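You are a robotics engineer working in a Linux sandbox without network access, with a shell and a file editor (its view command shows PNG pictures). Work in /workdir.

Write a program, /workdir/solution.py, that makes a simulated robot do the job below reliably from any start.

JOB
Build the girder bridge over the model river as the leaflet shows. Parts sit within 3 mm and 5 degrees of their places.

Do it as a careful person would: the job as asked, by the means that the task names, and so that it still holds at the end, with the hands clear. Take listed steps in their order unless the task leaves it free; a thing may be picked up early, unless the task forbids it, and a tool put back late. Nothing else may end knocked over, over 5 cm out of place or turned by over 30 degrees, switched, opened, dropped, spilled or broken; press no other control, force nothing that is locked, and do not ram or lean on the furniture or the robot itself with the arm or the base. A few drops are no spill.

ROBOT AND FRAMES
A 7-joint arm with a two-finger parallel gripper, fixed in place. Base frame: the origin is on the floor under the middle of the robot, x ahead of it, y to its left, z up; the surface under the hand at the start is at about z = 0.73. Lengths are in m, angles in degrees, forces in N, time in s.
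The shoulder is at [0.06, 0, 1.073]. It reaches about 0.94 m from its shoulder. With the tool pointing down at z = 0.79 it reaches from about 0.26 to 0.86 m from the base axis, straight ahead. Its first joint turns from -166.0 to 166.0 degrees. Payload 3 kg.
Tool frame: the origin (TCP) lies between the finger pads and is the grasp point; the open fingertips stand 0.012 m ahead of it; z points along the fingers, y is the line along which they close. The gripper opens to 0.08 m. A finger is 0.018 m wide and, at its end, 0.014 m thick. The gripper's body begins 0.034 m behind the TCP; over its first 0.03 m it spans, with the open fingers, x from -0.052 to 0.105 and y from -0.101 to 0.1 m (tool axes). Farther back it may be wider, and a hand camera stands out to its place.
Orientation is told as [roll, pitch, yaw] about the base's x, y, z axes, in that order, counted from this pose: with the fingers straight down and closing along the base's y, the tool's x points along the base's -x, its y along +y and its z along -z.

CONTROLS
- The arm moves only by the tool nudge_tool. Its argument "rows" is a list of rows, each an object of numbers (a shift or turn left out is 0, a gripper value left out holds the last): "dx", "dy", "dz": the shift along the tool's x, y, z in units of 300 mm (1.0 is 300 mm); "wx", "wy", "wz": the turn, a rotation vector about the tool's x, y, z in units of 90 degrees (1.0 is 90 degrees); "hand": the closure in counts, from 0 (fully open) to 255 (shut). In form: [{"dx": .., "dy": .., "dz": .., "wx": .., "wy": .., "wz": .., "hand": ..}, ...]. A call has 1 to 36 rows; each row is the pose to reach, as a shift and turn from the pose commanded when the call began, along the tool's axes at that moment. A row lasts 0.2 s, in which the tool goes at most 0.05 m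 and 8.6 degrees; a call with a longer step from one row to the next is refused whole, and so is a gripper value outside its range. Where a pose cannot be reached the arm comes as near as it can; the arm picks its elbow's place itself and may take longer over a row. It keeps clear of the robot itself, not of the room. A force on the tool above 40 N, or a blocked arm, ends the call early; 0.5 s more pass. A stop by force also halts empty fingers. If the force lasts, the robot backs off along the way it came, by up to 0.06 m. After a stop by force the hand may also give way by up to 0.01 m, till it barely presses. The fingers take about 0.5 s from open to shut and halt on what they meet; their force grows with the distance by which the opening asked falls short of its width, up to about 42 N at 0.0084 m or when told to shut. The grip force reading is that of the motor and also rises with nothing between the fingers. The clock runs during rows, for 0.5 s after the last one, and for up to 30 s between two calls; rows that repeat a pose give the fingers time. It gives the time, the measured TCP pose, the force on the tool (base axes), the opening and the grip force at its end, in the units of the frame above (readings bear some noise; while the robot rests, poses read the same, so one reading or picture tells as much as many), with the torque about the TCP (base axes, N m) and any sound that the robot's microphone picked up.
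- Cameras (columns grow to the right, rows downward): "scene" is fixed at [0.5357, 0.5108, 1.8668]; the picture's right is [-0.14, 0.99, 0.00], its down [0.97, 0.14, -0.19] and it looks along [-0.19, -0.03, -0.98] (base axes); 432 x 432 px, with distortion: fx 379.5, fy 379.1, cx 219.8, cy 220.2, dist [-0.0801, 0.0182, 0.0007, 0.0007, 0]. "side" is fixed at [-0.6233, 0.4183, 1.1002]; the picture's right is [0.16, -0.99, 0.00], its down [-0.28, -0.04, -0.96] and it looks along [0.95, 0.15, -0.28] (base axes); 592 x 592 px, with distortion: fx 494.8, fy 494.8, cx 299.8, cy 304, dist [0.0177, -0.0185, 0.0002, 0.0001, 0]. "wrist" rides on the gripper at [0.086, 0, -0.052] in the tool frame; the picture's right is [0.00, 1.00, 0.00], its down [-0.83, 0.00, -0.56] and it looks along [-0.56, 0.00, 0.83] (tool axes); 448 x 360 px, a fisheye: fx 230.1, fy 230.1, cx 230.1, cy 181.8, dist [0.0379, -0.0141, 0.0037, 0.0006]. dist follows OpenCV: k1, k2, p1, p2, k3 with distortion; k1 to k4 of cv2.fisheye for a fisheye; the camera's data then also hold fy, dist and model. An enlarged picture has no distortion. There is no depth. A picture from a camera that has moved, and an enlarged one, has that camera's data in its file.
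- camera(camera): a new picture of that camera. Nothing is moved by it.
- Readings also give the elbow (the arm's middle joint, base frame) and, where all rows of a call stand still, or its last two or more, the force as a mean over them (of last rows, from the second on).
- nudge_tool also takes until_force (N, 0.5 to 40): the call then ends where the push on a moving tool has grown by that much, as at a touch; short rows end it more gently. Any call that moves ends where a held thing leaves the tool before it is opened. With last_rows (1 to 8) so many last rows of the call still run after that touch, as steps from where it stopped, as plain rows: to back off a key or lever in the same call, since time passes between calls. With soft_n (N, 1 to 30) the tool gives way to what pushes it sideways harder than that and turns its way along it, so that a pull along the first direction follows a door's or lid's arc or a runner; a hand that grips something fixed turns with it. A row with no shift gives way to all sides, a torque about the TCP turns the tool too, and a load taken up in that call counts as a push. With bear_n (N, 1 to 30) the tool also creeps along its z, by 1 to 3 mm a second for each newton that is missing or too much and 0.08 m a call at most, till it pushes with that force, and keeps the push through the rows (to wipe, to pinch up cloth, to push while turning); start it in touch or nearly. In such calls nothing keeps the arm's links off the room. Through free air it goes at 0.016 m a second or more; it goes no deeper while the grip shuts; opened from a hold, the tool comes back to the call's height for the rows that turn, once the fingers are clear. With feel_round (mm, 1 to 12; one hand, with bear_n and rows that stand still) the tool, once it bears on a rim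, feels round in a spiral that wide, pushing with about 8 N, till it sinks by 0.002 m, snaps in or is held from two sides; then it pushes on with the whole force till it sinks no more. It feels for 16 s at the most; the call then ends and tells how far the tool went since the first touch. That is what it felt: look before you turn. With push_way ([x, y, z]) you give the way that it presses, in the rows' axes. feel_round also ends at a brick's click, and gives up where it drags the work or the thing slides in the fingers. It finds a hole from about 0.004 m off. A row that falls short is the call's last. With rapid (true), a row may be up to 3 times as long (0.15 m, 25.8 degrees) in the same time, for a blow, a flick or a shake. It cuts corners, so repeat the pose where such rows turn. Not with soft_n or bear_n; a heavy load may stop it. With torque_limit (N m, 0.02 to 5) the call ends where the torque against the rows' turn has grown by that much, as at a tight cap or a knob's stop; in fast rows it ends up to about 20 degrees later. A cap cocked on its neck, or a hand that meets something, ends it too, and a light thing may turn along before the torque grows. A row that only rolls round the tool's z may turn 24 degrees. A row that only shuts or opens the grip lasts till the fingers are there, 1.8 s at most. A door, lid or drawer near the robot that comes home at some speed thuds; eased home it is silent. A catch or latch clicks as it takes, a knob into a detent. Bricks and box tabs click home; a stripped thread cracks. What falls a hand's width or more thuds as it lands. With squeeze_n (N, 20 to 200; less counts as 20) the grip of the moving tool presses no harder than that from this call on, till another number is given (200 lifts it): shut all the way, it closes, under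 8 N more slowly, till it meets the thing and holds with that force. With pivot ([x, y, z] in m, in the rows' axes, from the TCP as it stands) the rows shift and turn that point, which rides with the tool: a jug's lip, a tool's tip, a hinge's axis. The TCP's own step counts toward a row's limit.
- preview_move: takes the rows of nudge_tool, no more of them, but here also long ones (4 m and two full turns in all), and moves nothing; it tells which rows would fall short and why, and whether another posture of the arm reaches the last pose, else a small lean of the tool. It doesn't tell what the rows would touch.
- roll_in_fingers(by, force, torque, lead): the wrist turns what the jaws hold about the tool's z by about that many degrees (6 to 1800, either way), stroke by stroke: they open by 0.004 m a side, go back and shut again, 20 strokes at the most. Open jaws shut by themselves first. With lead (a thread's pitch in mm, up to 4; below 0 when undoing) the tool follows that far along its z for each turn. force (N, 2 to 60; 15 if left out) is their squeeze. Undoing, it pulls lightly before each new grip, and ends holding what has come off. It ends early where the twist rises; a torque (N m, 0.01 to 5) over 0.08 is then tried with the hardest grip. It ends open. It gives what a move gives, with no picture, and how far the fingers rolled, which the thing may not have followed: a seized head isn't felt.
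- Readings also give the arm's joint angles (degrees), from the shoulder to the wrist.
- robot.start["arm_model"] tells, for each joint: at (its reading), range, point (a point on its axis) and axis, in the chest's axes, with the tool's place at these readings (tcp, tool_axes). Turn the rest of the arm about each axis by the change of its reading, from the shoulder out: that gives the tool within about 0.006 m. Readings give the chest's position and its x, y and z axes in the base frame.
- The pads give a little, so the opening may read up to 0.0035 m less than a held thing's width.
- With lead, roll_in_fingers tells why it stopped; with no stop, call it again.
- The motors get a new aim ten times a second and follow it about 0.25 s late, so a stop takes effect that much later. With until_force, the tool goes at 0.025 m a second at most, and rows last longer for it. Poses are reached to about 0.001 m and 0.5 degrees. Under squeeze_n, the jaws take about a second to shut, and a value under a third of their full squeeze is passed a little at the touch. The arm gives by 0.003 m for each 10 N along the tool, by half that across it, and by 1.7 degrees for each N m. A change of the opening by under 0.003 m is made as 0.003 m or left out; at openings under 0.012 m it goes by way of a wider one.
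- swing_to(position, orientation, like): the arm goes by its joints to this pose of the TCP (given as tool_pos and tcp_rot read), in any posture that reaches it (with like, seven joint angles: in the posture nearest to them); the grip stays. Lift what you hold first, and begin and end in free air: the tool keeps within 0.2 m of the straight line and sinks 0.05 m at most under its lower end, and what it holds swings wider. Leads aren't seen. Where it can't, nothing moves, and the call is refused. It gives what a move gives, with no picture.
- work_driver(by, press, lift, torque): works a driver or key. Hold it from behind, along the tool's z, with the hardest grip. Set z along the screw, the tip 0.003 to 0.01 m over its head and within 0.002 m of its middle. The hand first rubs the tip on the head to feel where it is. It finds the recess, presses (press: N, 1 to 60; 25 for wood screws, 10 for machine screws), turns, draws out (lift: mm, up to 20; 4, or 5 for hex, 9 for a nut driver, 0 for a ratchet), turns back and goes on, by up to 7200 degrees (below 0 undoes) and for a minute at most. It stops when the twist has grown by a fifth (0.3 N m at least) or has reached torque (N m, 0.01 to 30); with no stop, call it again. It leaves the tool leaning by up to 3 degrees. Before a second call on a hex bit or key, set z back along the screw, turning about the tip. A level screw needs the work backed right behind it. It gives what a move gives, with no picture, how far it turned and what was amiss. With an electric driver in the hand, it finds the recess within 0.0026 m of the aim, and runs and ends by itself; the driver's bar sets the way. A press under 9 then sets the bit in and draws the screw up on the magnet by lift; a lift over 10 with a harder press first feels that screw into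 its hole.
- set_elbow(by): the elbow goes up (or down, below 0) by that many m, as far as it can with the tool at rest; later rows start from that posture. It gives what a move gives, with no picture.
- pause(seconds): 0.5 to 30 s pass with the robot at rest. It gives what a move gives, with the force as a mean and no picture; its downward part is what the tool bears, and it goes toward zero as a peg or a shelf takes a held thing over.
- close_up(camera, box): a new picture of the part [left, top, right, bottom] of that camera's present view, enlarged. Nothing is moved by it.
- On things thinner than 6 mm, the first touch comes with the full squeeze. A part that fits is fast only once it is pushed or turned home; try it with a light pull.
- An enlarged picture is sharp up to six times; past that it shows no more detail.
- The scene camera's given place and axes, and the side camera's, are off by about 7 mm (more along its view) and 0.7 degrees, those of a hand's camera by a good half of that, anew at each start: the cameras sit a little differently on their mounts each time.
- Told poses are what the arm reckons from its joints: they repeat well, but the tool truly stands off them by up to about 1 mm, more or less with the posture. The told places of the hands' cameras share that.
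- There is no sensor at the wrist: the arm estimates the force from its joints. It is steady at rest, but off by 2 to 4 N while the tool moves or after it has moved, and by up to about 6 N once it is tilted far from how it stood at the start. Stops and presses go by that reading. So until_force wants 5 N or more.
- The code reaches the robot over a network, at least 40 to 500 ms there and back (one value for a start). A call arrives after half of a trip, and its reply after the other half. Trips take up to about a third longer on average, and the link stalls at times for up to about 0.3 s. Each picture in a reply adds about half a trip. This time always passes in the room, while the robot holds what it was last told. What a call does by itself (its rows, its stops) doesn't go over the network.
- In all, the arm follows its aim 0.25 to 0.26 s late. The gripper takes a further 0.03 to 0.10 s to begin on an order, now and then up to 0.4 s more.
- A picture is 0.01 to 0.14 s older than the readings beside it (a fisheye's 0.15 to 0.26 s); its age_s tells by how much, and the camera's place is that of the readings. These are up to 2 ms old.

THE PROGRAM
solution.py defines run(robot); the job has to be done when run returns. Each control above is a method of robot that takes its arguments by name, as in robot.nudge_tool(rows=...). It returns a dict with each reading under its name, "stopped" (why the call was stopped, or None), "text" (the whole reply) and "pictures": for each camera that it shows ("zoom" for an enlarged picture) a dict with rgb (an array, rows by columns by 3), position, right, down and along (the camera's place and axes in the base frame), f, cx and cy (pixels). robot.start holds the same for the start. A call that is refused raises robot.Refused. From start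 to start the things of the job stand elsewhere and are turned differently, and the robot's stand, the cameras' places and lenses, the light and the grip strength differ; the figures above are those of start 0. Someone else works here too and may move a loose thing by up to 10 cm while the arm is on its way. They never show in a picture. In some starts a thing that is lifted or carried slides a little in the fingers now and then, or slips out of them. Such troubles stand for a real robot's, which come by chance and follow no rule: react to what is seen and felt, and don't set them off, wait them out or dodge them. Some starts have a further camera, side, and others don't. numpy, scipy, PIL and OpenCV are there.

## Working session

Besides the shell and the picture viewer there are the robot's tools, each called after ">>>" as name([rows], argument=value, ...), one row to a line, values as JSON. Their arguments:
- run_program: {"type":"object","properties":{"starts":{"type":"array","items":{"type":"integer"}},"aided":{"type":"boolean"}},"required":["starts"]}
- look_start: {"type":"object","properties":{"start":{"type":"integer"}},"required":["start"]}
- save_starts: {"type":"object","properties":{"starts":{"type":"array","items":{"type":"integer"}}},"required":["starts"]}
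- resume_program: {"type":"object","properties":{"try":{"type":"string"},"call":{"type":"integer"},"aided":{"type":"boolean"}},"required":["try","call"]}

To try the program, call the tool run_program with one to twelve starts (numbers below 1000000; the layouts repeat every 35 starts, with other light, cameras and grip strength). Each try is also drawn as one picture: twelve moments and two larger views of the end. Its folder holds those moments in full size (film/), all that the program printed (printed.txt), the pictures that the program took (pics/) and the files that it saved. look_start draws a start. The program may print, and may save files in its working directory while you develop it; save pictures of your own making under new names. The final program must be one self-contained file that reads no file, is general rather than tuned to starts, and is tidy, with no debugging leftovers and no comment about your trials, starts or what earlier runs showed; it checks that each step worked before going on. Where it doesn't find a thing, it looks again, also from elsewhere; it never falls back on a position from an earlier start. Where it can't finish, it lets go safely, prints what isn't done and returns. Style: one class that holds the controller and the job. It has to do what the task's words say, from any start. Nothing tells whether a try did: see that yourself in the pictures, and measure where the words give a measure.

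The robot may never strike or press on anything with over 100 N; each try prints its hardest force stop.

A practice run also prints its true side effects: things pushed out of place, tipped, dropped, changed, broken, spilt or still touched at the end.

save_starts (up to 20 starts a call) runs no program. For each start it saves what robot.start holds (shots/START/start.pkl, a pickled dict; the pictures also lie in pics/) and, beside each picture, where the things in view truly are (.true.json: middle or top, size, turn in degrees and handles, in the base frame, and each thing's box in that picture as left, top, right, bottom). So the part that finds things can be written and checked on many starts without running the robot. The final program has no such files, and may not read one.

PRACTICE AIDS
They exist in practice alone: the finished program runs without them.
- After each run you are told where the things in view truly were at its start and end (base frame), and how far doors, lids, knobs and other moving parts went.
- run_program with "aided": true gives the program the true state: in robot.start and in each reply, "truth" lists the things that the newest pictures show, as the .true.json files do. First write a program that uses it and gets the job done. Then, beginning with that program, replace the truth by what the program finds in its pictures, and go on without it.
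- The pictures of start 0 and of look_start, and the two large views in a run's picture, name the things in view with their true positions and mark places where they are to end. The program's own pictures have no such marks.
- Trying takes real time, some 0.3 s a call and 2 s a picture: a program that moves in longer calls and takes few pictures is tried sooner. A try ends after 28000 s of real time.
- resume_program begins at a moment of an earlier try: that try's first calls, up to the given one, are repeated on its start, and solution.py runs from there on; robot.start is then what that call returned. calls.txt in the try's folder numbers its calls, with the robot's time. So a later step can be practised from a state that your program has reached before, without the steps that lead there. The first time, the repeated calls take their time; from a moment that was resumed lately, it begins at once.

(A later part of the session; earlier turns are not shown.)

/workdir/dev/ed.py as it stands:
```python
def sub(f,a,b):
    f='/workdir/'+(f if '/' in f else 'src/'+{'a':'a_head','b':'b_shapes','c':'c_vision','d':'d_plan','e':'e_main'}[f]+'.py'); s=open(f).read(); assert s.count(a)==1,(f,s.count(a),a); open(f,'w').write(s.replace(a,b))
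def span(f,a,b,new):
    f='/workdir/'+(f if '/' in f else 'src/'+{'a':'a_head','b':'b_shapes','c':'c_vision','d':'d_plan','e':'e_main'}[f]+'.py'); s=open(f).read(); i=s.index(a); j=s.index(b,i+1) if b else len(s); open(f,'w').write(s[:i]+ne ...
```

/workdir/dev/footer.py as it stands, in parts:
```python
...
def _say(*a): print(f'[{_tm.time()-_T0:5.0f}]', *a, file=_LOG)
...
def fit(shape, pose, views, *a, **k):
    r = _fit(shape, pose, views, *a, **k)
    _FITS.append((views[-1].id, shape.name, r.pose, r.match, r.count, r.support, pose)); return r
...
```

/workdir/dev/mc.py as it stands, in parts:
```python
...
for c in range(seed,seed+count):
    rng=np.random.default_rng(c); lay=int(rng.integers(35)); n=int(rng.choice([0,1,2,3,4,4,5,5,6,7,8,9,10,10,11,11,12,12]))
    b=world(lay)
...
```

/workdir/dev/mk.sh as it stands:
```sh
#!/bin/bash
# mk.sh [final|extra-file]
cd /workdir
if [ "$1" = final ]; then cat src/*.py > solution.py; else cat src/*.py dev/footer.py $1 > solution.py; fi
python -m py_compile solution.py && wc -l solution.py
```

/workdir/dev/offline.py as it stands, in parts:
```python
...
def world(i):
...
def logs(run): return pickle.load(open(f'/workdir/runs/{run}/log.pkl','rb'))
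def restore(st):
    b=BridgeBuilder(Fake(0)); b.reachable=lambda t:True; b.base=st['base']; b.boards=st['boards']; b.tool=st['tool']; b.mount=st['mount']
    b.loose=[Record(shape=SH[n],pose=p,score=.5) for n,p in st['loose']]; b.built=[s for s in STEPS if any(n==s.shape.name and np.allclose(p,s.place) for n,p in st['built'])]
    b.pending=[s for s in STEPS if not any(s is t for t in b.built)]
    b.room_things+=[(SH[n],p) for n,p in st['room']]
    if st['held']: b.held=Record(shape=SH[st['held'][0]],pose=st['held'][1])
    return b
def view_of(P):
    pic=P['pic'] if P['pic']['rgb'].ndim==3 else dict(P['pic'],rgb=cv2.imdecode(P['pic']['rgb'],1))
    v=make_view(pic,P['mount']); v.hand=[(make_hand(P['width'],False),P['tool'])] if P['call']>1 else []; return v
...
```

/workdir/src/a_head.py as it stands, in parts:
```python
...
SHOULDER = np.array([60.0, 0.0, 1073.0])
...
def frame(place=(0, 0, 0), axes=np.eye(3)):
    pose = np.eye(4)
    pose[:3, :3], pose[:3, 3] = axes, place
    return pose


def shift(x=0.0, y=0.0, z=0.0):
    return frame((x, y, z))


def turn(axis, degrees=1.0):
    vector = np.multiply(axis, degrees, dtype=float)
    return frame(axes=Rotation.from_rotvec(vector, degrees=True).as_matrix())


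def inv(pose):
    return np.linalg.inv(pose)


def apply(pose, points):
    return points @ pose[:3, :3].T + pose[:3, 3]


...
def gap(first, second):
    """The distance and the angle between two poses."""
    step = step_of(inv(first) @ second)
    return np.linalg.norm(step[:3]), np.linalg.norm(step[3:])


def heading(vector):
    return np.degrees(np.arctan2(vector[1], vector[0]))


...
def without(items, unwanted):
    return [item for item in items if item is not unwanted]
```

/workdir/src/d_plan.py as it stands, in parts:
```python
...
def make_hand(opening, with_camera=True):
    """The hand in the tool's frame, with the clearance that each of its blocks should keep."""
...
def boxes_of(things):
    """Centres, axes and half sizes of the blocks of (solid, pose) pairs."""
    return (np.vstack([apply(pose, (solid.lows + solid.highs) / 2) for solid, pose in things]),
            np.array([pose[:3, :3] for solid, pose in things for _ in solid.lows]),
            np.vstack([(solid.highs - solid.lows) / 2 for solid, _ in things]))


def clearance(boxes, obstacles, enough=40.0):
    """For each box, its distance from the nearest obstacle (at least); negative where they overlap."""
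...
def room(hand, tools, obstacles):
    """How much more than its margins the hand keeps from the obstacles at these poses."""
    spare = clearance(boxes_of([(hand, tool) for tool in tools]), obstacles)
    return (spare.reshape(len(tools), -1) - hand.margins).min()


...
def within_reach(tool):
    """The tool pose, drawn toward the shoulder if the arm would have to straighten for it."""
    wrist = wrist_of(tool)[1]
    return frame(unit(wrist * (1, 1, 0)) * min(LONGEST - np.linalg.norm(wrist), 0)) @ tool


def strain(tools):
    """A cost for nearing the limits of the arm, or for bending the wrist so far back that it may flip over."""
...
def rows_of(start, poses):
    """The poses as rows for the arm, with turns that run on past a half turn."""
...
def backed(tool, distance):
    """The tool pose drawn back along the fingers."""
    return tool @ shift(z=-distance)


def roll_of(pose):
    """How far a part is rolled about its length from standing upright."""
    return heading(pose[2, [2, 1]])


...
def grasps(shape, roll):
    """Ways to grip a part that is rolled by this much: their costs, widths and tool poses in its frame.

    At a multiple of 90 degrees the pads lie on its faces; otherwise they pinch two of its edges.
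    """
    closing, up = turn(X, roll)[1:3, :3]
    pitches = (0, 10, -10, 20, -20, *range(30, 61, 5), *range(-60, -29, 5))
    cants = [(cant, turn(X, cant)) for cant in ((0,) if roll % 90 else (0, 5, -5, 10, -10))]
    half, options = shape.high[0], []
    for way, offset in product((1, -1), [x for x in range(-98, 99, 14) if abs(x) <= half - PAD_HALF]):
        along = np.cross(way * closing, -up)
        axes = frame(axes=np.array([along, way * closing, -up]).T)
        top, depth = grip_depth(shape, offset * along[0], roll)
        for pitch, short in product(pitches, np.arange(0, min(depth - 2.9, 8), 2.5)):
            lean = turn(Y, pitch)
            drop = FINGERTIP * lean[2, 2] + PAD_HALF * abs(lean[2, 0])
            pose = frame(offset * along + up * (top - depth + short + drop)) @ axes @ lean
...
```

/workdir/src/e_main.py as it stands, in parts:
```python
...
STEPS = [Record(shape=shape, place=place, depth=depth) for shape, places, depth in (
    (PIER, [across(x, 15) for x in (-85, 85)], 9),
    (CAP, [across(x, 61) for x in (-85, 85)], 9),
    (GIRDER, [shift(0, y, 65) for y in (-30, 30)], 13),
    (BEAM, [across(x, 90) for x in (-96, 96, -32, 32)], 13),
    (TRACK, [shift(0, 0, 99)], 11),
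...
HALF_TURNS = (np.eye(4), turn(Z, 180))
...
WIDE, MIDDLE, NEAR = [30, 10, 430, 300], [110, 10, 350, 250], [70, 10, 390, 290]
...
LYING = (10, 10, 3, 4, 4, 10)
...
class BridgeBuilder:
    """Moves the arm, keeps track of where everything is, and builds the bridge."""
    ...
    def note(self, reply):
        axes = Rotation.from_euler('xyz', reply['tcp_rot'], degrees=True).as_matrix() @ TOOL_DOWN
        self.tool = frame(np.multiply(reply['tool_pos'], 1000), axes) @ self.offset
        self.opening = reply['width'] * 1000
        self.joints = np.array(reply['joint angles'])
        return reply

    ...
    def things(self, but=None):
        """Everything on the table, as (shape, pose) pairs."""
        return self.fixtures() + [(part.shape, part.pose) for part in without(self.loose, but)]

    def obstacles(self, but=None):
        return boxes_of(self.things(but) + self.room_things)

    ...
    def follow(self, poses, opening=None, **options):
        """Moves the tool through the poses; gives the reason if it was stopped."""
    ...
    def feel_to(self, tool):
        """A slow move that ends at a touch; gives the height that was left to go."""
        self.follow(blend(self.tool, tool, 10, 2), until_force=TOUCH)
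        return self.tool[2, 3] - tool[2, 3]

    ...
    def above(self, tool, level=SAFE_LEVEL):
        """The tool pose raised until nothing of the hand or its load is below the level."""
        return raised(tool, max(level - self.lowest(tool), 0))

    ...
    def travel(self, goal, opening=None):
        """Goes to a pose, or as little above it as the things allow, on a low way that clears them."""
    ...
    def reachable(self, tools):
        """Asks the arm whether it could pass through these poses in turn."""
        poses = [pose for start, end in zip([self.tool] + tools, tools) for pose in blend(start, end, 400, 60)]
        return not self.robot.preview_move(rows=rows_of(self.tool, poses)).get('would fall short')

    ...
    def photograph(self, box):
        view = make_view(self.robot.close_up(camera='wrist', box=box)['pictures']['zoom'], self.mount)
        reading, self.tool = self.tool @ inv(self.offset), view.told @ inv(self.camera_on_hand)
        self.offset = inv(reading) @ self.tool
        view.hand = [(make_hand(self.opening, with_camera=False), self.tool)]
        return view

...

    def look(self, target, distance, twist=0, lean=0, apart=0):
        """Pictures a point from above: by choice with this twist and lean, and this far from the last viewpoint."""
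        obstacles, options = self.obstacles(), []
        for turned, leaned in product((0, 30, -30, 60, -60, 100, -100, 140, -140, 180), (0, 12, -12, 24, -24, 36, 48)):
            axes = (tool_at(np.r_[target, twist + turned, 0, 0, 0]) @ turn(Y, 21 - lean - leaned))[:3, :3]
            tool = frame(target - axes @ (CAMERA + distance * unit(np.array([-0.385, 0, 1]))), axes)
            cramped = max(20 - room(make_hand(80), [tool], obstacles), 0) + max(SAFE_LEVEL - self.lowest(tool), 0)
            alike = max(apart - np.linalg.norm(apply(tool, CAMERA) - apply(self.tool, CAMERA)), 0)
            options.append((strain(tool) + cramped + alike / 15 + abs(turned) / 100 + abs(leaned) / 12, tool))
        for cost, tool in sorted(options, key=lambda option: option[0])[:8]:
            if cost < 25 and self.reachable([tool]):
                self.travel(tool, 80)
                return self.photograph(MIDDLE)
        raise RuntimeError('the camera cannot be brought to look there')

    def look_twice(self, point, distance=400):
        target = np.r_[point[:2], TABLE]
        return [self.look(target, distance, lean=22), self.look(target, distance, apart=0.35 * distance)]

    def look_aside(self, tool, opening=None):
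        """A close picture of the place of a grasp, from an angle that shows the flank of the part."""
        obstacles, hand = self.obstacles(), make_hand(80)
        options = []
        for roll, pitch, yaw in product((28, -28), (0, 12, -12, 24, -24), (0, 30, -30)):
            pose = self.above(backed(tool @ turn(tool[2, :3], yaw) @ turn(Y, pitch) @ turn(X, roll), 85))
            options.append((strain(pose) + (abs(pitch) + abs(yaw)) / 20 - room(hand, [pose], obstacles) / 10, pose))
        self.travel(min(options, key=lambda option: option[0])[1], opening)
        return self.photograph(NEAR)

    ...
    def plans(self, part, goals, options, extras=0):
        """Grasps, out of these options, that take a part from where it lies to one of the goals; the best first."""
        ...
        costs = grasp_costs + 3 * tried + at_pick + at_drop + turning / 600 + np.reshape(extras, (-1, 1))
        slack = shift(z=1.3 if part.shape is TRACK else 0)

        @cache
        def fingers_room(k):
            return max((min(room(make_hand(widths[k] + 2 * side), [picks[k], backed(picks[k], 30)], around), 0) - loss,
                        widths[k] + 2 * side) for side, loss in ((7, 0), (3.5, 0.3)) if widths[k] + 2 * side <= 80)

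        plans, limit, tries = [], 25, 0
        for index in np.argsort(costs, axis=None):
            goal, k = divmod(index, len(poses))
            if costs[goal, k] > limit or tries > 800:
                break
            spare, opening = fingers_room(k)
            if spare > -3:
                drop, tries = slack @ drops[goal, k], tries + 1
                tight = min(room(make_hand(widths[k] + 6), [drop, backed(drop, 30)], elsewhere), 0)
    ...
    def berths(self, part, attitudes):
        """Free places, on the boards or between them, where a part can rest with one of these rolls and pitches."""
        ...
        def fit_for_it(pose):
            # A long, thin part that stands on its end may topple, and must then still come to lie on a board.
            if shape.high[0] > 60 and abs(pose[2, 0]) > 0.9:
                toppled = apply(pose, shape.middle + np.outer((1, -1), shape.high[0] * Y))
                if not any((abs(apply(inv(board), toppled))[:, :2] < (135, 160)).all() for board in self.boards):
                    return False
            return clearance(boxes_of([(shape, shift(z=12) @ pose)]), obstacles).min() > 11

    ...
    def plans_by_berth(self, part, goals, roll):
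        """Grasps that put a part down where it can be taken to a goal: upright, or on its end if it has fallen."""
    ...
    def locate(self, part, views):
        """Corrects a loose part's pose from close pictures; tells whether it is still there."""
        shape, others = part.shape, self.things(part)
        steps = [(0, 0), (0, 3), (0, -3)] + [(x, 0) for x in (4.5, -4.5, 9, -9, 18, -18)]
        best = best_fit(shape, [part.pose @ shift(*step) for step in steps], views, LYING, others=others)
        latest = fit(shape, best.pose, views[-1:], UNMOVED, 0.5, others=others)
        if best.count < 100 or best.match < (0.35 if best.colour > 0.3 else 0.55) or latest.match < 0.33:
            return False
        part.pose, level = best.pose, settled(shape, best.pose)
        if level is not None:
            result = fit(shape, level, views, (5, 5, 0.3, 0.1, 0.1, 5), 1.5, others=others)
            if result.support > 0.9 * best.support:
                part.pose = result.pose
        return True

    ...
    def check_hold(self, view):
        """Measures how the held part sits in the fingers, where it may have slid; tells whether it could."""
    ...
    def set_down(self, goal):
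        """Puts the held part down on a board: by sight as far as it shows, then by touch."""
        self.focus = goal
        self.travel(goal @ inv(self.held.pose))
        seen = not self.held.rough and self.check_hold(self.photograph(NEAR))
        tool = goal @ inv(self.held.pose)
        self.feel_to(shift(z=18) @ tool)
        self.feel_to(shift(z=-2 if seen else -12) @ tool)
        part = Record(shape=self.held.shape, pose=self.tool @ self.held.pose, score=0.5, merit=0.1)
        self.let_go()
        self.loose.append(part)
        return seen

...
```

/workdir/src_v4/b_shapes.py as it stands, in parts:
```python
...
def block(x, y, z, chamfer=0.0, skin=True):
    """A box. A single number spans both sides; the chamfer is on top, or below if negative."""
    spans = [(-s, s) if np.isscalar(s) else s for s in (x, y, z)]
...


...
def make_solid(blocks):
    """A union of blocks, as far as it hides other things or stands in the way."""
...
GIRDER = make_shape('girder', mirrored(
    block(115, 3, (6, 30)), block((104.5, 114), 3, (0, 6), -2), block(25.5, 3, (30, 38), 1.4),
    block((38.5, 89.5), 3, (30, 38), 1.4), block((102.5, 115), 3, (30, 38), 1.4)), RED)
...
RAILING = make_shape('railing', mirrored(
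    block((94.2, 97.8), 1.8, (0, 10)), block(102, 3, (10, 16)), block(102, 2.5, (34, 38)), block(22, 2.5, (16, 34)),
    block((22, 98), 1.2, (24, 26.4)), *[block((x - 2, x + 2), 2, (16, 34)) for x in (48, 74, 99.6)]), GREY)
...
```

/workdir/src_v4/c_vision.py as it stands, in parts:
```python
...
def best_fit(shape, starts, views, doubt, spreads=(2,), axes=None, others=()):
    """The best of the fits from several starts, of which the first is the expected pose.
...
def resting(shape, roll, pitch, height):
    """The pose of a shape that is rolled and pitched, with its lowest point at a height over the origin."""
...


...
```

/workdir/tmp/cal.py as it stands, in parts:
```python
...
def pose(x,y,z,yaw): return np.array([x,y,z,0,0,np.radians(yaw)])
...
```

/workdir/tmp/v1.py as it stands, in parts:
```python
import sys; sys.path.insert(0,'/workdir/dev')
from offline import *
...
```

View /workdir/tmp/a.png

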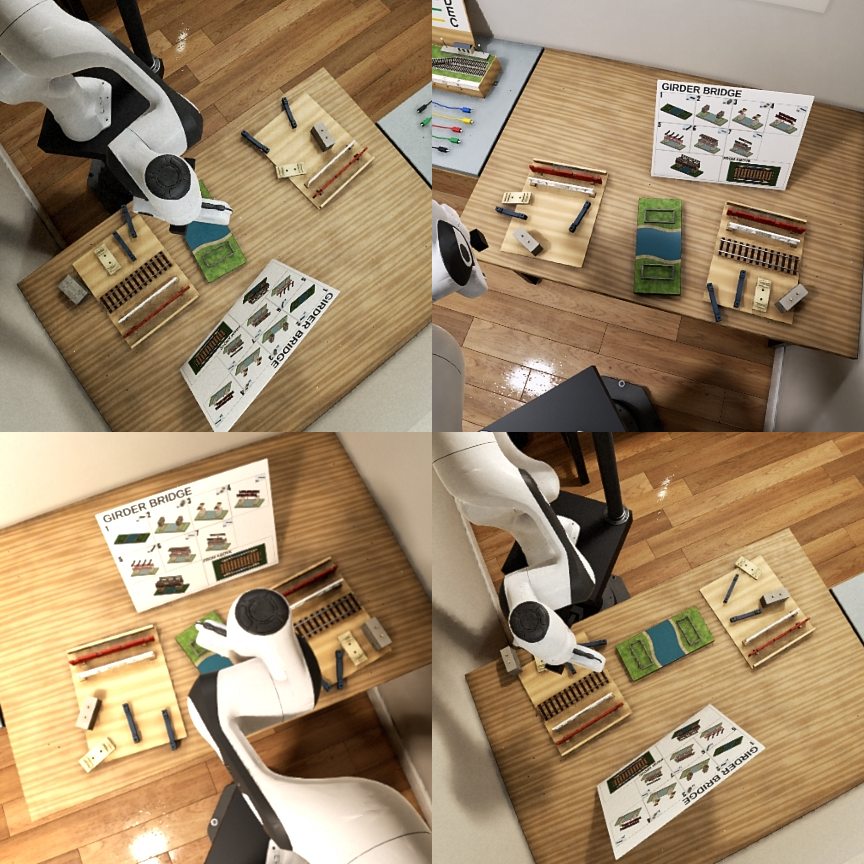

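```bash
cd /workdir; cp -r src src_v5; cat dev/ed.py; python - <<'E'
import sys; sys.path.insert(0,'/workdir/dev')
from ed import *
sub('d','''    pitches = (0, 10, -10, 20, -20, *range(30, 61, 5), *range(-60, -29, 5))
    cants = [(cant, turn(X, cant)) for cant in ((0,) if roll % 90 else (0, 5, -5, 10, -10))]
''','''    pitches, cants = (0, 10, -10, 20, -20, *range(30, 61, 5), *range(-60, -29, 5)), (0, 5, -5, 10, -10)
    if slender(shape) and roll % 180:
        # The jaws don't square a plate by its edges, and the camera has to face it to tell how it hangs.
        pitches, cants = [pitch for pitch in pitches if pitch >= 0], (0,)
    cants = [(cant, turn(X, cant)) for cant in ((0,) if roll % 90 else cants)]
''')
sub('d','''def roll_of(pose):''','''def slender(shape):
    return shape is GIRDER or shape is RAILING


def roll_of(pose):''')
sub('e','''        plans, limit, tries = [], 25, 0''','''        plans, limit, tries = [], 25 + np.min(extras) / 2, 0''')
span('e','''            if shape.high[0] > 60 and abs(pose[2, 0]) > 0.9:''','''            return clearance(boxes_of([(shape, shift(z=12) @ pose)])''','''            if slender(shape) and abs(pose[2, 0]) > 0.9:
                toppled = apply(pose, shape.middle + np.outer((1, -1), 140 * Y))
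                on_boards = [(abs(apply(inv(board), toppled))[:, :2] < 165).all(1) for board in self.boards]
                if not np.any(on_boards, axis=0).all() or np.linalg.norm(toppled - SHOULDER, axis=1).max() > 800:
                    return False
''')
E
sed -n '/def berths/,/def plans_by_berth/p' src/e_main.py
```

```text
def sub(f,a,b):
    f='/workdir/'+(f if '/' in f else 'src/'+{'a':'a_head','b':'b_shapes','c':'c_vision','d':'d_plan','e':'e_main'}[f]+'.py'); s=open(f).read(); assert s.count(a)==1,(f,s.count(a),a); open(f,'w').write(s.replace(a,b))
def span(f,a,b,new):
    f='/workdir/'+(f if '/' in f else 'src/'+{'a':'a_head','b':'b_shapes','c':'c_vision','d':'d_plan','e':'e_main'}[f]+'.py'); s=open(f).read(); i=s.index(a); j=s.index(b,i+1) if b else len(s); open(f,'w').write(s[:i]+new+s[j:])
    def berths(self, part, attitudes):
        """Free places, on the boards or between them, where a part can rest with one of these rolls and pitches."""
        shape, obstacles = part.shape, self.obstacles(part)
        if shape.name in HOLDERS and attitudes == [(0, 0)]:
            poses = [holder @ half for holder in self.holders(shape) for half in HALF_TURNS]
            return [pose for pose in poses if all(gap(pose, other.pose)[0] > 20 for other in self.loose)]
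        post = make_solid([block(25, 25, (3, 100))])
        spots = [board @ shift(x, y, 8) for board in self.boards for x in (-70, 0, 70) for y in (-100, -50, 0)]
        spots.sort(key=lambda spot: gap(spot, part.pose)[0] / 20 + np.linalg.norm(spot[:3, 3] - SHOULDER) / 10
                   - clearance(boxes_of([(post, spot)]), obstacles, 80).min())
        if len(self.boards) == 2:
            spots.insert(0, frame(np.mean([apply(board, -115 * Y) for board in self.boards], axis=0)))
        rests = [resting(shape, *attitude, 0.4) for attitude in attitudes]
        poses = (spot @ turn(Z, angle) @ rest for spot in spots for angle in range(0, 360, 30) for rest in rests)

        def fit_for_it(pose):
            # A long, thin part that stands on its end may topple, and must then still come to lie on a board.
            if slender(shape) and abs(pose[2, 0]) > 0.9:
                toppled = apply(pose, shape.middle + np.outer((1, -1), 140 * Y))
                on_boards = [(abs(apply(inv(board), toppled))[:, :2] < 165).all(1) for board in self.boards]
                if not np.any(on_boards, axis=0).all() or np.linalg.norm(toppled - SHOULDER, axis=1).max() > 800:
                    return False
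            return clearance(boxes_of([(shape, shift(z=12) @ pose)]), obstacles).min() > 11

        return list(islice(filter(fit_for_it, poses), 36 * len(rests)))

    def plans_by_berth(self, part, goals, roll):
```

```bash
cd /workdir; cat > tmp/slot.py <<'E'
import sys; sys.path.insert(0,'/workdir/dev')
from offline import *
import warnings; warnings.simplefilter('ignore')
seed,count=int(sys.argv[1]),int(sys.argv[2])
for c in range(seed,seed+count):
    rng=np.random.default_rng(c); lay=int(rng.integers(35)); n=int(rng.choice([4,5,11,12]))
    b=world(lay)
    for step in STEPS[:n+1]:
        cand=[p for p in b.loose if p.shape is step.shape]
        part=max(cand,key=lambda part: part.pose[2, 2] - gap(part.pose, b.base @ step.place)[0] / 2000)
        b.loose=without(b.loose,part)
        if step is not STEPS[n]: b.built.append(b.pending.pop(0))
    step=STEPS[n]; origin=part.pose; sh=step.shape
    roll=90*int(rng.choice([1,-1]))
    for k in range(300):
        s=rng.random()**2*0.7; xy=origin[:2,3]*(1-s)+b.base[:2,3]*s+rng.normal(0,15+k/5,2)
        ok=False
        for z in (730.4,738.4):
            pose=shift(*xy)@turn(Z,heading(origin[:,0])+rng.normal(0,30))@resting(sh,roll,0,z)
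            cl=clearance(boxes_of([(sh,pose)]),b.obstacles()).min()
            if 0<cl<0.6: ok=True; break
        if ok: break
    else: print(c,'no place'); continue
    part.pose=pose; b.loose.append(part); out=[]
    goals=[b.base@step.place@h for h in HALF_TURNS]
    free=b.berths
    def slots(part,att):
        ps_=[board@shift(x,116,8)@turn(Z,a)@resting(part.shape,*t,0.4) for board in b.boards for x in (-85,85) for a in (0,180) for t in att]
        return [p for p in ps_ if clearance(boxes_of([(part.shape,p)]),b.obstacles(part)).min()>-1]
    for name,f in (('free',free),('slot',slots)):
        b.berths=f; t0=time.time()
        P=b.plans_by_berth(part,goals,roll)
        if not P: out.append(name+':none'); continue
        p=P[0]; drop=p.goal@p.grasp; lying=part.pose; part.pose=p.goal
        o=b.plans(part,goals,grasps(sh,0))[0]; part.pose=lying
        out.append(f'{name}:{p.cost:.1f} x={p.grasp[0,3]:.0f} lean={np.degrees(np.arccos(-drop[2,2])):.0f} st={strain(lying@p.grasp):.1f}/{strain(drop):.1f} on={o.cost:.1f} {time.time()-t0:.0f}s')
    print(c,'lay',lay,n,sh.name[:4],f'r={np.linalg.norm(xy-SHOULDER[:2]):.0f}',' | '.join(out),flush=True)
E
(python tmp/slot.py 0 14 > tmp/s1.txt &  python tmp/slot.py 14 14 > tmp/s2.txt; wait); cat tmp/s1.txt tmp/s2.txt
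```

```text
0 lay 29 11 rail r=668 free:26.8 x=14 lean=60 st=0.0/0.0 on=11.6 7s | slot:none
1 lay 16 11 rail r=643 free:17.0 x=0 lean=60 st=0.0/0.0 on=4.6 6s | slot:none
2 lay 29 5 gird r=816 free:none | slot:none
3 lay 28 4 gird r=791 free:none | slot:none
4 lay 25 12 rail r=731 free:16.8 x=0 lean=50 st=0.0/0.0 on=4.7 4s | slot:24.6 x=-42 lean=40 st=0.0/3.0 on=6.4 1s
5 lay 23 12 rail r=735 free:none | slot:none
6 lay 15 11 rail r=535 free:15.8 x=0 lean=60 st=0.5/0.7 on=4.4 9s | slot:23.8 x=84 lean=45 st=0.1/4.7 on=4.4 4s
7 lay 33 11 rail r=544 free:15.4 x=0 lean=55 st=0.0/0.0 on=4.1 5s | slot:24.1 x=-56 lean=40 st=0.0/4.1 on=4.6 2s
8 lay 25 5 gird r=660 free:none | slot:none
9 lay 14 12 rail r=637 free:21.0 x=42 lean=50 st=0.0/0.0 on=6.8 5s | slot:none
10 lay 27 12 rail r=642 free:15.6 x=0 lean=60 st=0.0/0.5 on=4.0 4s | slot:23.4 x=-42 lean=40 st=0.0/4.2 on=4.0 3s
11 lay 4 4 gird r=805 free:none | slot:none
12 lay 21 5 gird r=897 free:none | slot:none
13 lay 31 12 rail r=684 free:20.7 x=-28 lean=50 st=2.7/0.0 on=3.9 7s | slot:28.3 x=-42 lean=45 st=4.0/3.5 on=7.0 1s
14 lay 5 12 rail r=664 free:16.9 x=28 lean=50 st=0.0/0.0 on=4.1 4s | slot:none
15 lay 32 11 rail r=660 free:16.9 x=0 lean=60 st=0.0/0.4 on=5.8 6s | slot:23.5 x=0 lean=45 st=0.0/4.4 on=5.2 3s
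16 lay 18 11 rail r=636 free:19.2 x=42 lean=50 st=0.0/0.0 on=5.1 4s | slot:none
17 lay 25 12 rail r=661 free:19.0 x=0 lean=60 st=0.0/2.8 on=5.5 4s | slot:none
18 lay 31 5 gird r=711 free:none | slot:none
19 lay 20 5 gird r=752 free:none | slot:none
20 lay 31 5 gird r=712 free:none | slot:none
21 lay 10 12 rail r=610 free:17.1 x=0 lean=60 st=0.0/1.1 on=5.0 5s | slot:none
22 lay 26 5 gird r=676 free:21.8 x=42 lean=45 st=0.0/0.0 on=7.4 8s | slot:19.0 x=42 lean=45 st=0.0/1.5 on=2.3 1s
23 lay 1 11 rail r=721 free:22.1 x=0 lean=45 st=1.1/0.0 on=6.4 4s | slot:21.5 x=-42 lean=45 st=0.0/2.8 on=4.7 2s
24 lay 13 5 gird r=582 free:16.1 x=0 lean=50 st=0.0/0.0 on=4.4 6s | slot:19.9 x=0 lean=50 st=0.0/4.3 on=4.1 3s
25 lay 17 4 gird r=840 free:none | slot:none
26 lay 30 5 gird r=560 free:16.2 x=-70 lean=50 st=0.0/0.0 on=2.5 17s | slot:20.4 x=-70 lean=45 st=0.0/0.6 on=5.3 9s
27 lay 0 11 rail r=580 free:17.1 x=28 lean=50 st=0.0/0.0 on=4.5 8s | slot:26.3 x=42 lean=40 st=0.0/4.4 on=5.3 2s
```

```bash
cd /workdir; python - <<'E'
s=open('tmp/slot.py').read()
i=s.index("    free=b.berths")
s=s[:i].replace("[4,5,11,12]","[4,5]")+'''    B=b.berths(part,[(0,90),(0,-90)]); lying=part.pose; on=[]; up=grasps(sh,0)
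    for part.pose in B: on.append(min((p.cost for p in b.plans(part,goals,up)),default=np.inf))
    part.pose=lying
    gc,w,ps_=grasps(sh,roll); picks=lying@ps_; around=b.obstacles()
    pitch=np.degrees(np.arccos(-picks[:,2,2])); st=np.maximum(strain(picks),strain(backed(picks,55)))
    rm=np.array([room(make_hand(w[k]+7),[picks[k],backed(picks[k],30)],around) for k in range(len(picks))])
    ok=(rm>-3)&(st<50)
    P=b.plans(part,B,[gc,w,ps_],np.add(on,3)) if B else []
    print(c,'lay',lay,n,f'r={np.linalg.norm(xy-SHOULDER[:2]):.0f} z={lying[2,3]:.0f}','berths',len(B),'onward',np.sort(on)[:30:8].round(0),'picks',ok.sum(),'pitched',(ok&(pitch>29)).sum(),'plan',P and round(P[0].cost,1),flush=True)
'''
open('tmp/slot2.py','w').write(s)
E
(python tmp/slot2.py 0 10 > tmp/s1.txt &  python tmp/slot2.py 14 10 > tmp/s2.txt; wait); cat tmp/s1.txt tmp/s2.txt
```

```text
0 lay 29 5 r=603 z=741 berths 24 onward [2. 6. 6.] picks 17 pitched 0 plan []
1 lay 16 5 r=524 z=741 berths 52 onward [1. 2. 3. 4.] picks 71 pitched 42 plan 14.7
2 lay 29 4 r=777 z=741 berths 24 onward [2. 5. 5.] picks 14 pitched 1 plan []
3 lay 28 4 r=791 z=733 berths 32 onward [ 2.  5. inf inf] picks 7 pitched 0 plan []
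4 lay 25 5 r=665 z=741 berths 24 onward [ 4. 13. inf] picks 22 pitched 5 plan 21.5
5 lay 23 5 r=685 z=733 berths 28 onward [10. inf inf inf] picks 15 pitched 3 plan []
6 lay 15 5 r=531 z=741 berths 20 onward [ 2. 10. inf] picks 84 pitched 32 plan 14.4
7 lay 33 5 r=591 z=741 berths 36 onward [2. 4. 5. 6.] picks 93 pitched 42 plan 15.7
8 lay 25 4 r=815 z=733 berths 24 onward [ 3.  9. inf] picks 0 pitched 0 plan []
9 lay 14 5 r=653 z=733 berths 32 onward [ 1.  4. 10. inf] picks 79 pitched 17 plan 24.6
14 lay 5 5 r=639 z=733 berths 40 onward [ 3.  9. 12. inf] picks 33 pitched 9 plan 20.2
15 lay 32 5 r=814 z=733 berths 24 onward [ 4. 10. inf] picks 1 pitched 0 plan []
16 lay 18 5 r=691 z=733 berths 32 onward [ 4. 10. inf inf] picks 17 pitched 1 plan []
17 lay 25 5 r=691 z=741 berths 24 onward [ 4. 13. inf] picks 19 pitched 0 plan []
18 lay 31 4 r=801 z=733 berths 44 onward [3. 5. 5. 5.] picks 51 pitched 18 plan 16.4
19 lay 20 4 r=618 z=733 berths 20 onward [2. 5. 6.] picks 69 pitched 19 plan 15.2
20 lay 31 4 r=796 z=733 berths 44 onward [3. 5. 5. 5.] picks 0 pitched 0 plan []
21 lay 10 5 r=637 z=741 berths 64 onward [1. 2. 3. 5.] picks 12 pitched 0 plan []
22 lay 26 4 r=613 z=741 berths 24 onward [ 6. inf inf] picks 29 pitched 12 plan []
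23 lay 1 5 r=600 z=741 berths 52 onward [ 1.  4.  7. inf] picks 91 pitched 29 plan 20.9
```

```bash
cd /workdir; sed -i 's/rng.choice(\[0,1,2,3,4,4,5,5,6,7,8,9,10,10,11,11,12,12\])/rng.choice(eval(sys.argv[3]) if sys.argv[3:] else [0,1,2,3,4,4,5,5,6,7,8,9,10,10,11,11,12,12])/' dev/mc.py; (timeout 560 python dev/mc.py 0 12 '[4,5]' > tmp/s1.txt &  timeout 560 python dev/mc.py 14 12 '[4,5]' > tmp/s2.txt; wait); cat tmp/s1.txt tmp/s2.txt
```

```text
0 lay 29 5 girder -90 r=603 clear:12.7 berth:16.8 direct:3.3 12s
1 lay 16 5 girder -90 r=524 berth:14.7 direct:3.6 9s
2 lay 29 4 girder 90 r=777 clear:11.5 berth:15.4 direct:5.1 8s
3 lay 28 4 girder 90 r=791 clear:13.1 berth:18.4 direct:3.8 17s
4 lay 25 5 girder -90 r=665 berth:21.5 direct:4.7 8s
5 lay 23 5 girder 90 r=685 clear:11.7 clear:10.2 clear:10.3 berth:25.9 direct:10.0 20s
6 lay 15 5 girder -90 r=531 berth:14.4 direct:3.0 6s
7 lay 33 5 girder -90 r=591 berth:15.7 direct:3.2 5s
8 lay 25 4 girder 90 r=815 FAIL 9s
9 lay 14 5 girder -90 r=653 berth:24.6 direct:5.9 5s
10 lay 27 5 girder 90 r=904 FAIL 9s
11 lay 4 4 girder -90 r=805 FAIL 9s
14 lay 5 5 girder -90 r=639 berth:20.2 direct:3.0 10s
15 lay 32 5 girder -90 r=814 clear:17.8 berth:16.0 direct:4.5 17s
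16 lay 18 5 girder -90 r=691 clear:11.5 clear:10.2 berth:16.6 direct:4.2 35s
17 lay 25 5 girder 90 r=691 clear:11.7 berth:18.0 direct:4.7 16s
18 lay 31 4 girder 90 r=801 berth:16.4 direct:5.0 8s
19 lay 20 4 girder 90 r=618 berth:15.2 direct:2.0 1s
20 lay 31 4 girder 90 r=796 FAIL 9s
21 lay 10 5 girder 90 r=637 clear:10.5 berth:21.6 direct:4.9 20s
22 lay 26 4 girder -90 r=613 clear:10.8 clear:10.2 berth:20.9 direct:6.1 27s
23 lay 1 5 girder 90 r=600 berth:20.9 direct:5.5 10s
24 lay 13 4 girder -90 r=719 clear:12.6 berth:17.2 direct:5.4 12s
25 lay 17 4 girder -90 r=840 FAIL 5s
```

```bash
cd /workdir; python - <<'E'
import sys; sys.path.insert(0,'/workdir/dev')
from ed import *
span('e','''        for cost, tool in sorted(options, key=lambda option: option[0])[:8]:''','''    def look_twice(''','''        self.travel(self.best_viewpoint(options), 80)
        return self.photograph(MIDDLE)

''')
sub('e','''    def look(self, target, distance''','''    def best_viewpoint(self, options):
        """Out of (cost, tool pose) pairs, the cheapest pose that the arm can reach."""
        for cost, tool in sorted(options, key=lambda option: option[0])[:8]:
            if cost < 25 and self.reachable([tool]):
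                return tool
        raise RuntimeError('the camera cannot be brought to look there')

    def look(self, target, distance''')
sub('e','''            pose = self.above(backed(tool @ turn(tool[2, :3], yaw) @ turn(Y, pitch) @ turn(X, roll), 85))
''','''            pose = within_reach(self.above(backed(tool @ turn(tool[2, :3], yaw) @ turn(Y, pitch) @ turn(X, roll), 85)))
''')
sub('e','''        self.travel(min(options, key=lambda option: option[0])[1], opening)''','''        self.travel(self.best_viewpoint(options), opening)''')
sub('e','''        best = best_fit(shape, [part.pose @ shift(*step) for step in steps], views, LYING, others=others)
''','''        best = best_fit(shape, [part.pose @ shift(*step) for step in steps], views, LYING, others=others)
        # From afar, a part may have been taken for one that lies on another of its sides.
        rolled = [best.pose @ frame(shape.middle) @ turn(X, roll) @ frame(-shape.middle) for roll in (90, 180, 270)]
        rival = best_fit(shape, rolled, views, LYING, (2, 4), others=others)
        best = rival if rival.merit > 1.2 * best.merit else best
''')
span('e','''        seen = not self.held.rough and self.check_hold(self.photograph(NEAR))''','''        part = Record(shape=self.held.shape, pose=self.tool @ self.held.pose, score=0.5''','''        for height in (18, 6):
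            seen = not self.held.rough and self.check_hold(self.photograph(NEAR))
            tool = goal @ inv(self.held.pose)
            self.feel_to(shift(z=height) @ tool)
        self.follow([shift(z=height) @ tool] * 2)
        self.feel_to(shift(z=-4 if seen else -12) @ tool)
''')
E
sed -n '/def set_down/,/def free_hand/p' src/e_main.py
```

```text
    def set_down(self, goal):
        """Puts the held part down on a board: by sight as far as it shows, then by touch."""
        self.focus = goal
        self.travel(goal @ inv(self.held.pose))
        for height in (18, 6):
            seen = not self.held.rough and self.check_hold(self.photograph(NEAR))
            tool = goal @ inv(self.held.pose)
            self.feel_to(shift(z=height) @ tool)
        self.follow([shift(z=height) @ tool] * 2)
        self.feel_to(shift(z=-4 if seen else -12) @ tool)
        part = Record(shape=self.held.shape, pose=self.tool @ self.held.pose, score=0.5, merit=0.1)
        self.let_go()
        self.loose.append(part)
        return seen

    def free_hand(self):
```

```bash
cd /workdir; python - <<'E'
import sys; sys.path.insert(0,'/workdir/dev')
from ed import *
sub('e','''        self.follow([shift(z=height) @ tool] * 2)
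''','')
E
dev/mk.sh; cat > tmp/flip.py <<'E'
import sys; sys.path.insert(0,'/workdir/dev')
from offline import *
import re
for run in sys.argv[1:]:
    P,F=logs(run); n=0
    for i,p in enumerate(P):
        if p['where']=='look_closely' and 'state' in p:
            b=restore(p['state']); views=[view_of(P[i-1]),view_of(p)]
            aim=apply(p['tool'],np.array([0,0,70.]))
            if not b.loose: continue
            part=min(b.loose,key=lambda q:clearance(boxes_of([(make_solid([block(1,1,1)]),frame(aim))]),boxes_of([(q.shape,q.pose)]),200).min())
            sh=part.shape
            if abs(part.pose[2,2])>0.9 and n>5 and not slender(sh): continue
            n+=1
            if n>16: break
            others=b.things(part)
            best=best_fit(sh,[part.pose],views,LYING,others=others)
            rs=[best_fit(sh,[best.pose@frame(sh.middle)@turn(X,r)@frame(-sh.middle)],views,LYING,(2,4),others=others) for r in (90,180,270)]
            print(run[-3:],i,sh.name,f'roll {roll_of(part.pose):.0f} m={best.match:.2f} merit={best.merit:.3f}',[f'{r.merit/best.merit:.2f}' for r in rs],flush=True)
E
(python tmp/flip.py 024_start215 024_start222 > tmp/s1.txt & python tmp/flip.py 024_start219 024_start230 > tmp/s2.txt; wait); cat tmp/s1.txt tmp/s2.txt
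```

```text
1574 solution.py
215 12 pier roll -0 m=0.61 merit=0.318 ['0.13', '0.84', '0.17']
215 26 pier roll -0 m=0.61 merit=0.287 ['0.23', '0.86', '0.14']
215 32 cap roll 0 m=0.54 merit=0.229 ['-0.04', '0.18', '-0.20']
215 34 cap roll -0 m=0.56 merit=0.230 ['-0.06', '0.29', '-0.17']
215 38 cap roll 0 m=0.54 merit=0.013 ['-0.15', '0.57', '0.28']
215 40 cap roll 1 m=0.60 merit=0.035 ['0.14', '0.90', '0.02']
215 64 girder roll 0 m=0.65 merit=0.304 ['-0.05', '0.50', '0.02']
215 68 girder roll 0 m=0.66 merit=0.310 ['-0.06', '0.50', '-0.00']
215 74 girder roll 66 m=0.65 merit=0.274 ['-0.14', '0.16', '-0.19']
215 79 girder roll -88 m=0.49 merit=0.085 ['-0.25', '0.56', '-0.25']
215 81 girder roll -86 m=0.55 merit=0.118 ['-0.18', '0.53', '-0.16']
215 89 girder roll 1 m=0.50 merit=0.174 ['0.05', '1.43', '0.08']
215 91 girder roll 0 m=0.49 merit=0.160 ['0.04', '1.59', '0.06']
215 99 girder roll 0 m=0.50 merit=0.167 ['0.06', '1.45', '0.11']
215 107 girder roll 0 m=0.49 merit=0.162 ['0.07', '1.47', '0.12']
215 115 girder roll 1 m=0.50 merit=0.166 ['0.05', '1.46', '0.11']
222 13 pier roll 0 m=0.66 merit=0.352 ['0.20', '0.83', '0.30']
222 19 pier roll 0 m=0.63 merit=0.325 ['0.13', '0.82', '0.17']
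222 23 pier roll 2 m=0.62 merit=0.325 ['0.19', '0.80', '0.11']
222 29 cap roll 0 m=0.56 merit=0.247 ['-0.10', '0.45', '0.01']
222 31 cap roll -0 m=0.50 merit=0.169 ['0.00', '0.48', '-0.07']
222 35 cap roll -7 m=0.51 merit=0.230 ['-0.06', '0.54', '-0.09']
222 45 cap roll 79 m=0.37 merit=0.051 ['-0.04', '-0.34', '-0.64']
222 47 cap roll 79 m=0.59 merit=0.144 ['-0.10', '-0.12', '-0.28']
222 49 cap roll 79 m=0.33 merit=0.024 ['-0.55', '-0.97', '-2.06']
222 53 cap roll 74 m=0.46 merit=0.066 ['-0.09', '0.50', '-0.36']
222 57 cap roll 70 m=0.49 merit=0.159 ['-0.02', '0.06', '-0.15']
222 60 cap roll -162 m=0.59 merit=0.138 ['-0.13', '0.11', '-0.20']
222 62 cap roll 49 m=0.56 merit=0.128 ['-0.13', '0.14', '-0.03']
222 69 girder roll 0 m=0.67 merit=0.345 ['-0.08', '0.48', '0.09']
222 73 girder roll 0 m=0.67 merit=0.366 ['-0.04', '0.45', '0.05']
222 79 girder roll 93 m=0.64 merit=0.266 ['-0.11', '0.22', '-0.08']
219 12 pier roll -0 m=0.62 merit=0.300 ['0.17', '0.84', '0.09']
219 16 pier roll 0 m=0.61 merit=0.275 ['0.44', '0.51', '0.32']
219 20 pier roll -0 m=0.65 merit=0.332 ['0.17', '0.83', '0.14']
219 28 pier roll 72 m=0.59 merit=0.237 ['-0.05', '0.18', '0.15']
219 31 pier roll -1 m=0.61 merit=0.250 ['-0.01', '0.97', '0.08']
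219 38 cap roll 0 m=0.55 merit=0.242 ['-0.15', '0.37', '-0.05']
219 54 girder roll 0 m=0.66 merit=0.364 ['-0.05', '0.57', '0.03']
219 60 girder roll 0 m=0.65 merit=0.330 ['-0.02', '0.44', '0.10']
219 64 girder roll 90 m=0.70 merit=0.330 ['-0.19', '0.38', '-0.15']
219 69 girder roll 90 m=0.62 merit=0.293 ['-0.15', '0.41', '-0.22']
219 73 girder roll 90 m=0.69 merit=0.356 ['-0.11', '0.34', '-0.13']
219 77 girder roll 90 m=0.47 merit=0.150 ['-0.35', '2.02', '-0.26']
219 83 girder roll 90 m=0.45 merit=0.146 ['-0.35', '2.11', '-0.21']
219 93 girder roll 90 m=0.68 merit=0.301 ['-0.25', '0.49', '-0.25']
219 99 girder roll 107 m=0.40 merit=0.082 ['-0.48', '0.24', '-0.36']
230 15 pier roll -1 m=0.68 merit=0.313 ['0.28', '0.82', '0.36']
230 21 pier roll -0 m=0.71 merit=0.407 ['0.21', '0.80', '0.13']
230 25 pier roll 0 m=0.69 merit=0.392 ['0.15', '0.82', '0.21']
230 33 cap roll -0 m=0.59 merit=0.294 ['0.07', '0.44', '-0.05']
230 35 cap roll 0 m=0.64 merit=0.336 ['-0.03', '0.38', '-0.09']
230 43 cap roll -0 m=0.62 merit=0.261 ['-0.04', '0.30', '-0.11']
230 49 girder roll -0 m=0.71 merit=0.357 ['-0.07', '0.58', '-0.03']
230 53 girder roll 0 m=0.69 merit=0.317 ['-0.10', '0.55', '0.10']
230 59 girder roll 51 m=0.75 merit=0.288 ['0.05', '0.51', '0.06']
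230 63 girder roll 90 m=0.70 merit=0.340 ['-0.12', '0.46', '-0.14']
230 66 girder roll -71 m=0.64 merit=0.251 ['-0.07', '0.51', '-0.03']
```

```bash
cd /workdir; python - <<'E'
import sys; sys.path.insert(0,'/workdir/dev')
from ed import *
span('e','''        # From afar, a part may have been taken''','''        latest = fit(''','''        # From afar, a part is easily taken for one that lies the other way round.
        flipped = best.pose @ frame(shape.middle) @ turn(X, 180) @ frame(-shape.middle)
        rival = best_fit(shape, [flipped], views, LYING, (2, 4), others=others)
        best = rival if rival.merit > 1.2 * abs(best.merit) else best
''')
E
cat > dev/drops2.py <<'E'

# ======== practice: deliberate drops of girders and railings ========
_rng = np.random.default_rng(int(1e4 * abs(_tm.time() % 10)))
_DROPPED = set(); _TR = []
_go = BridgeBuilder.go
def _drop_go(b, poses, opening=None):
    names = [_sys._getframe(k).f_code.co_name for k in range(1, 5)]
    n = len(b.built)
    if b.held and slender(b.held.shape) and 'travel' in names and 'build_in' in names and n not in _DROPPED:
        _DROPPED.add(n)
        k = int(_rng.integers(1, int(0.55 * len(poses)) + 2)); name = b.held.shape.name
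        pre = poses[:max(k - 6, 0)]
        if pre: b.follow(pre)
        seq = poses[len(pre):k + 2]; rows = rows_of(b.tool, seq); rows[max(len(rows) - 3, 0)]['hand'] = 255 * (1 - (b.opening + 10) / 80)
        b.held = None; b.note(b.robot.nudge_tool(rows=rows)); b.focus = b.tool
        _say('** DROP', name, k, len(poses)); raise RuntimeError(f'drop {name}')
    return _go(b, poses, opening)
BridgeBuilder.go = _drop_go
E
cat >> dev/footer.py <<'E'
_rec = BridgeBuilder.recover; _NREC = {}
def _recover(b):
    n = len(b.built); _NREC[n] = _NREC.get(n, 0) + 1
    if _NREC[n] > 5: raise KeyError('dev abort: too many troubles on one step')
    return _rec(b)
BridgeBuilder.recover = _recover
_lg = BridgeBuilder.let_go
def _let_go(b):
    held = b.held; pose = b.tool @ held.pose; _lg(b)
    if slender(held.shape) and abs(pose[2, 0]) > 0.9 and _PICS[-1]['truth']:
        b.photograph(NEAR)
        _say('  STOOD?', held.shape.name, f'believed tilt {np.degrees(np.arcsin(pose[2, 1])):.1f}', apply(pose, held.shape.middle), [(t['centre'], t['tilt']) for t in _PICS[-1]['truth'] if held.shape.name in t['name']])
BridgeBuilder.let_go = _let_go
E
dev/mk.sh dev/drops2.py
```

```text
1605 solution.py
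```

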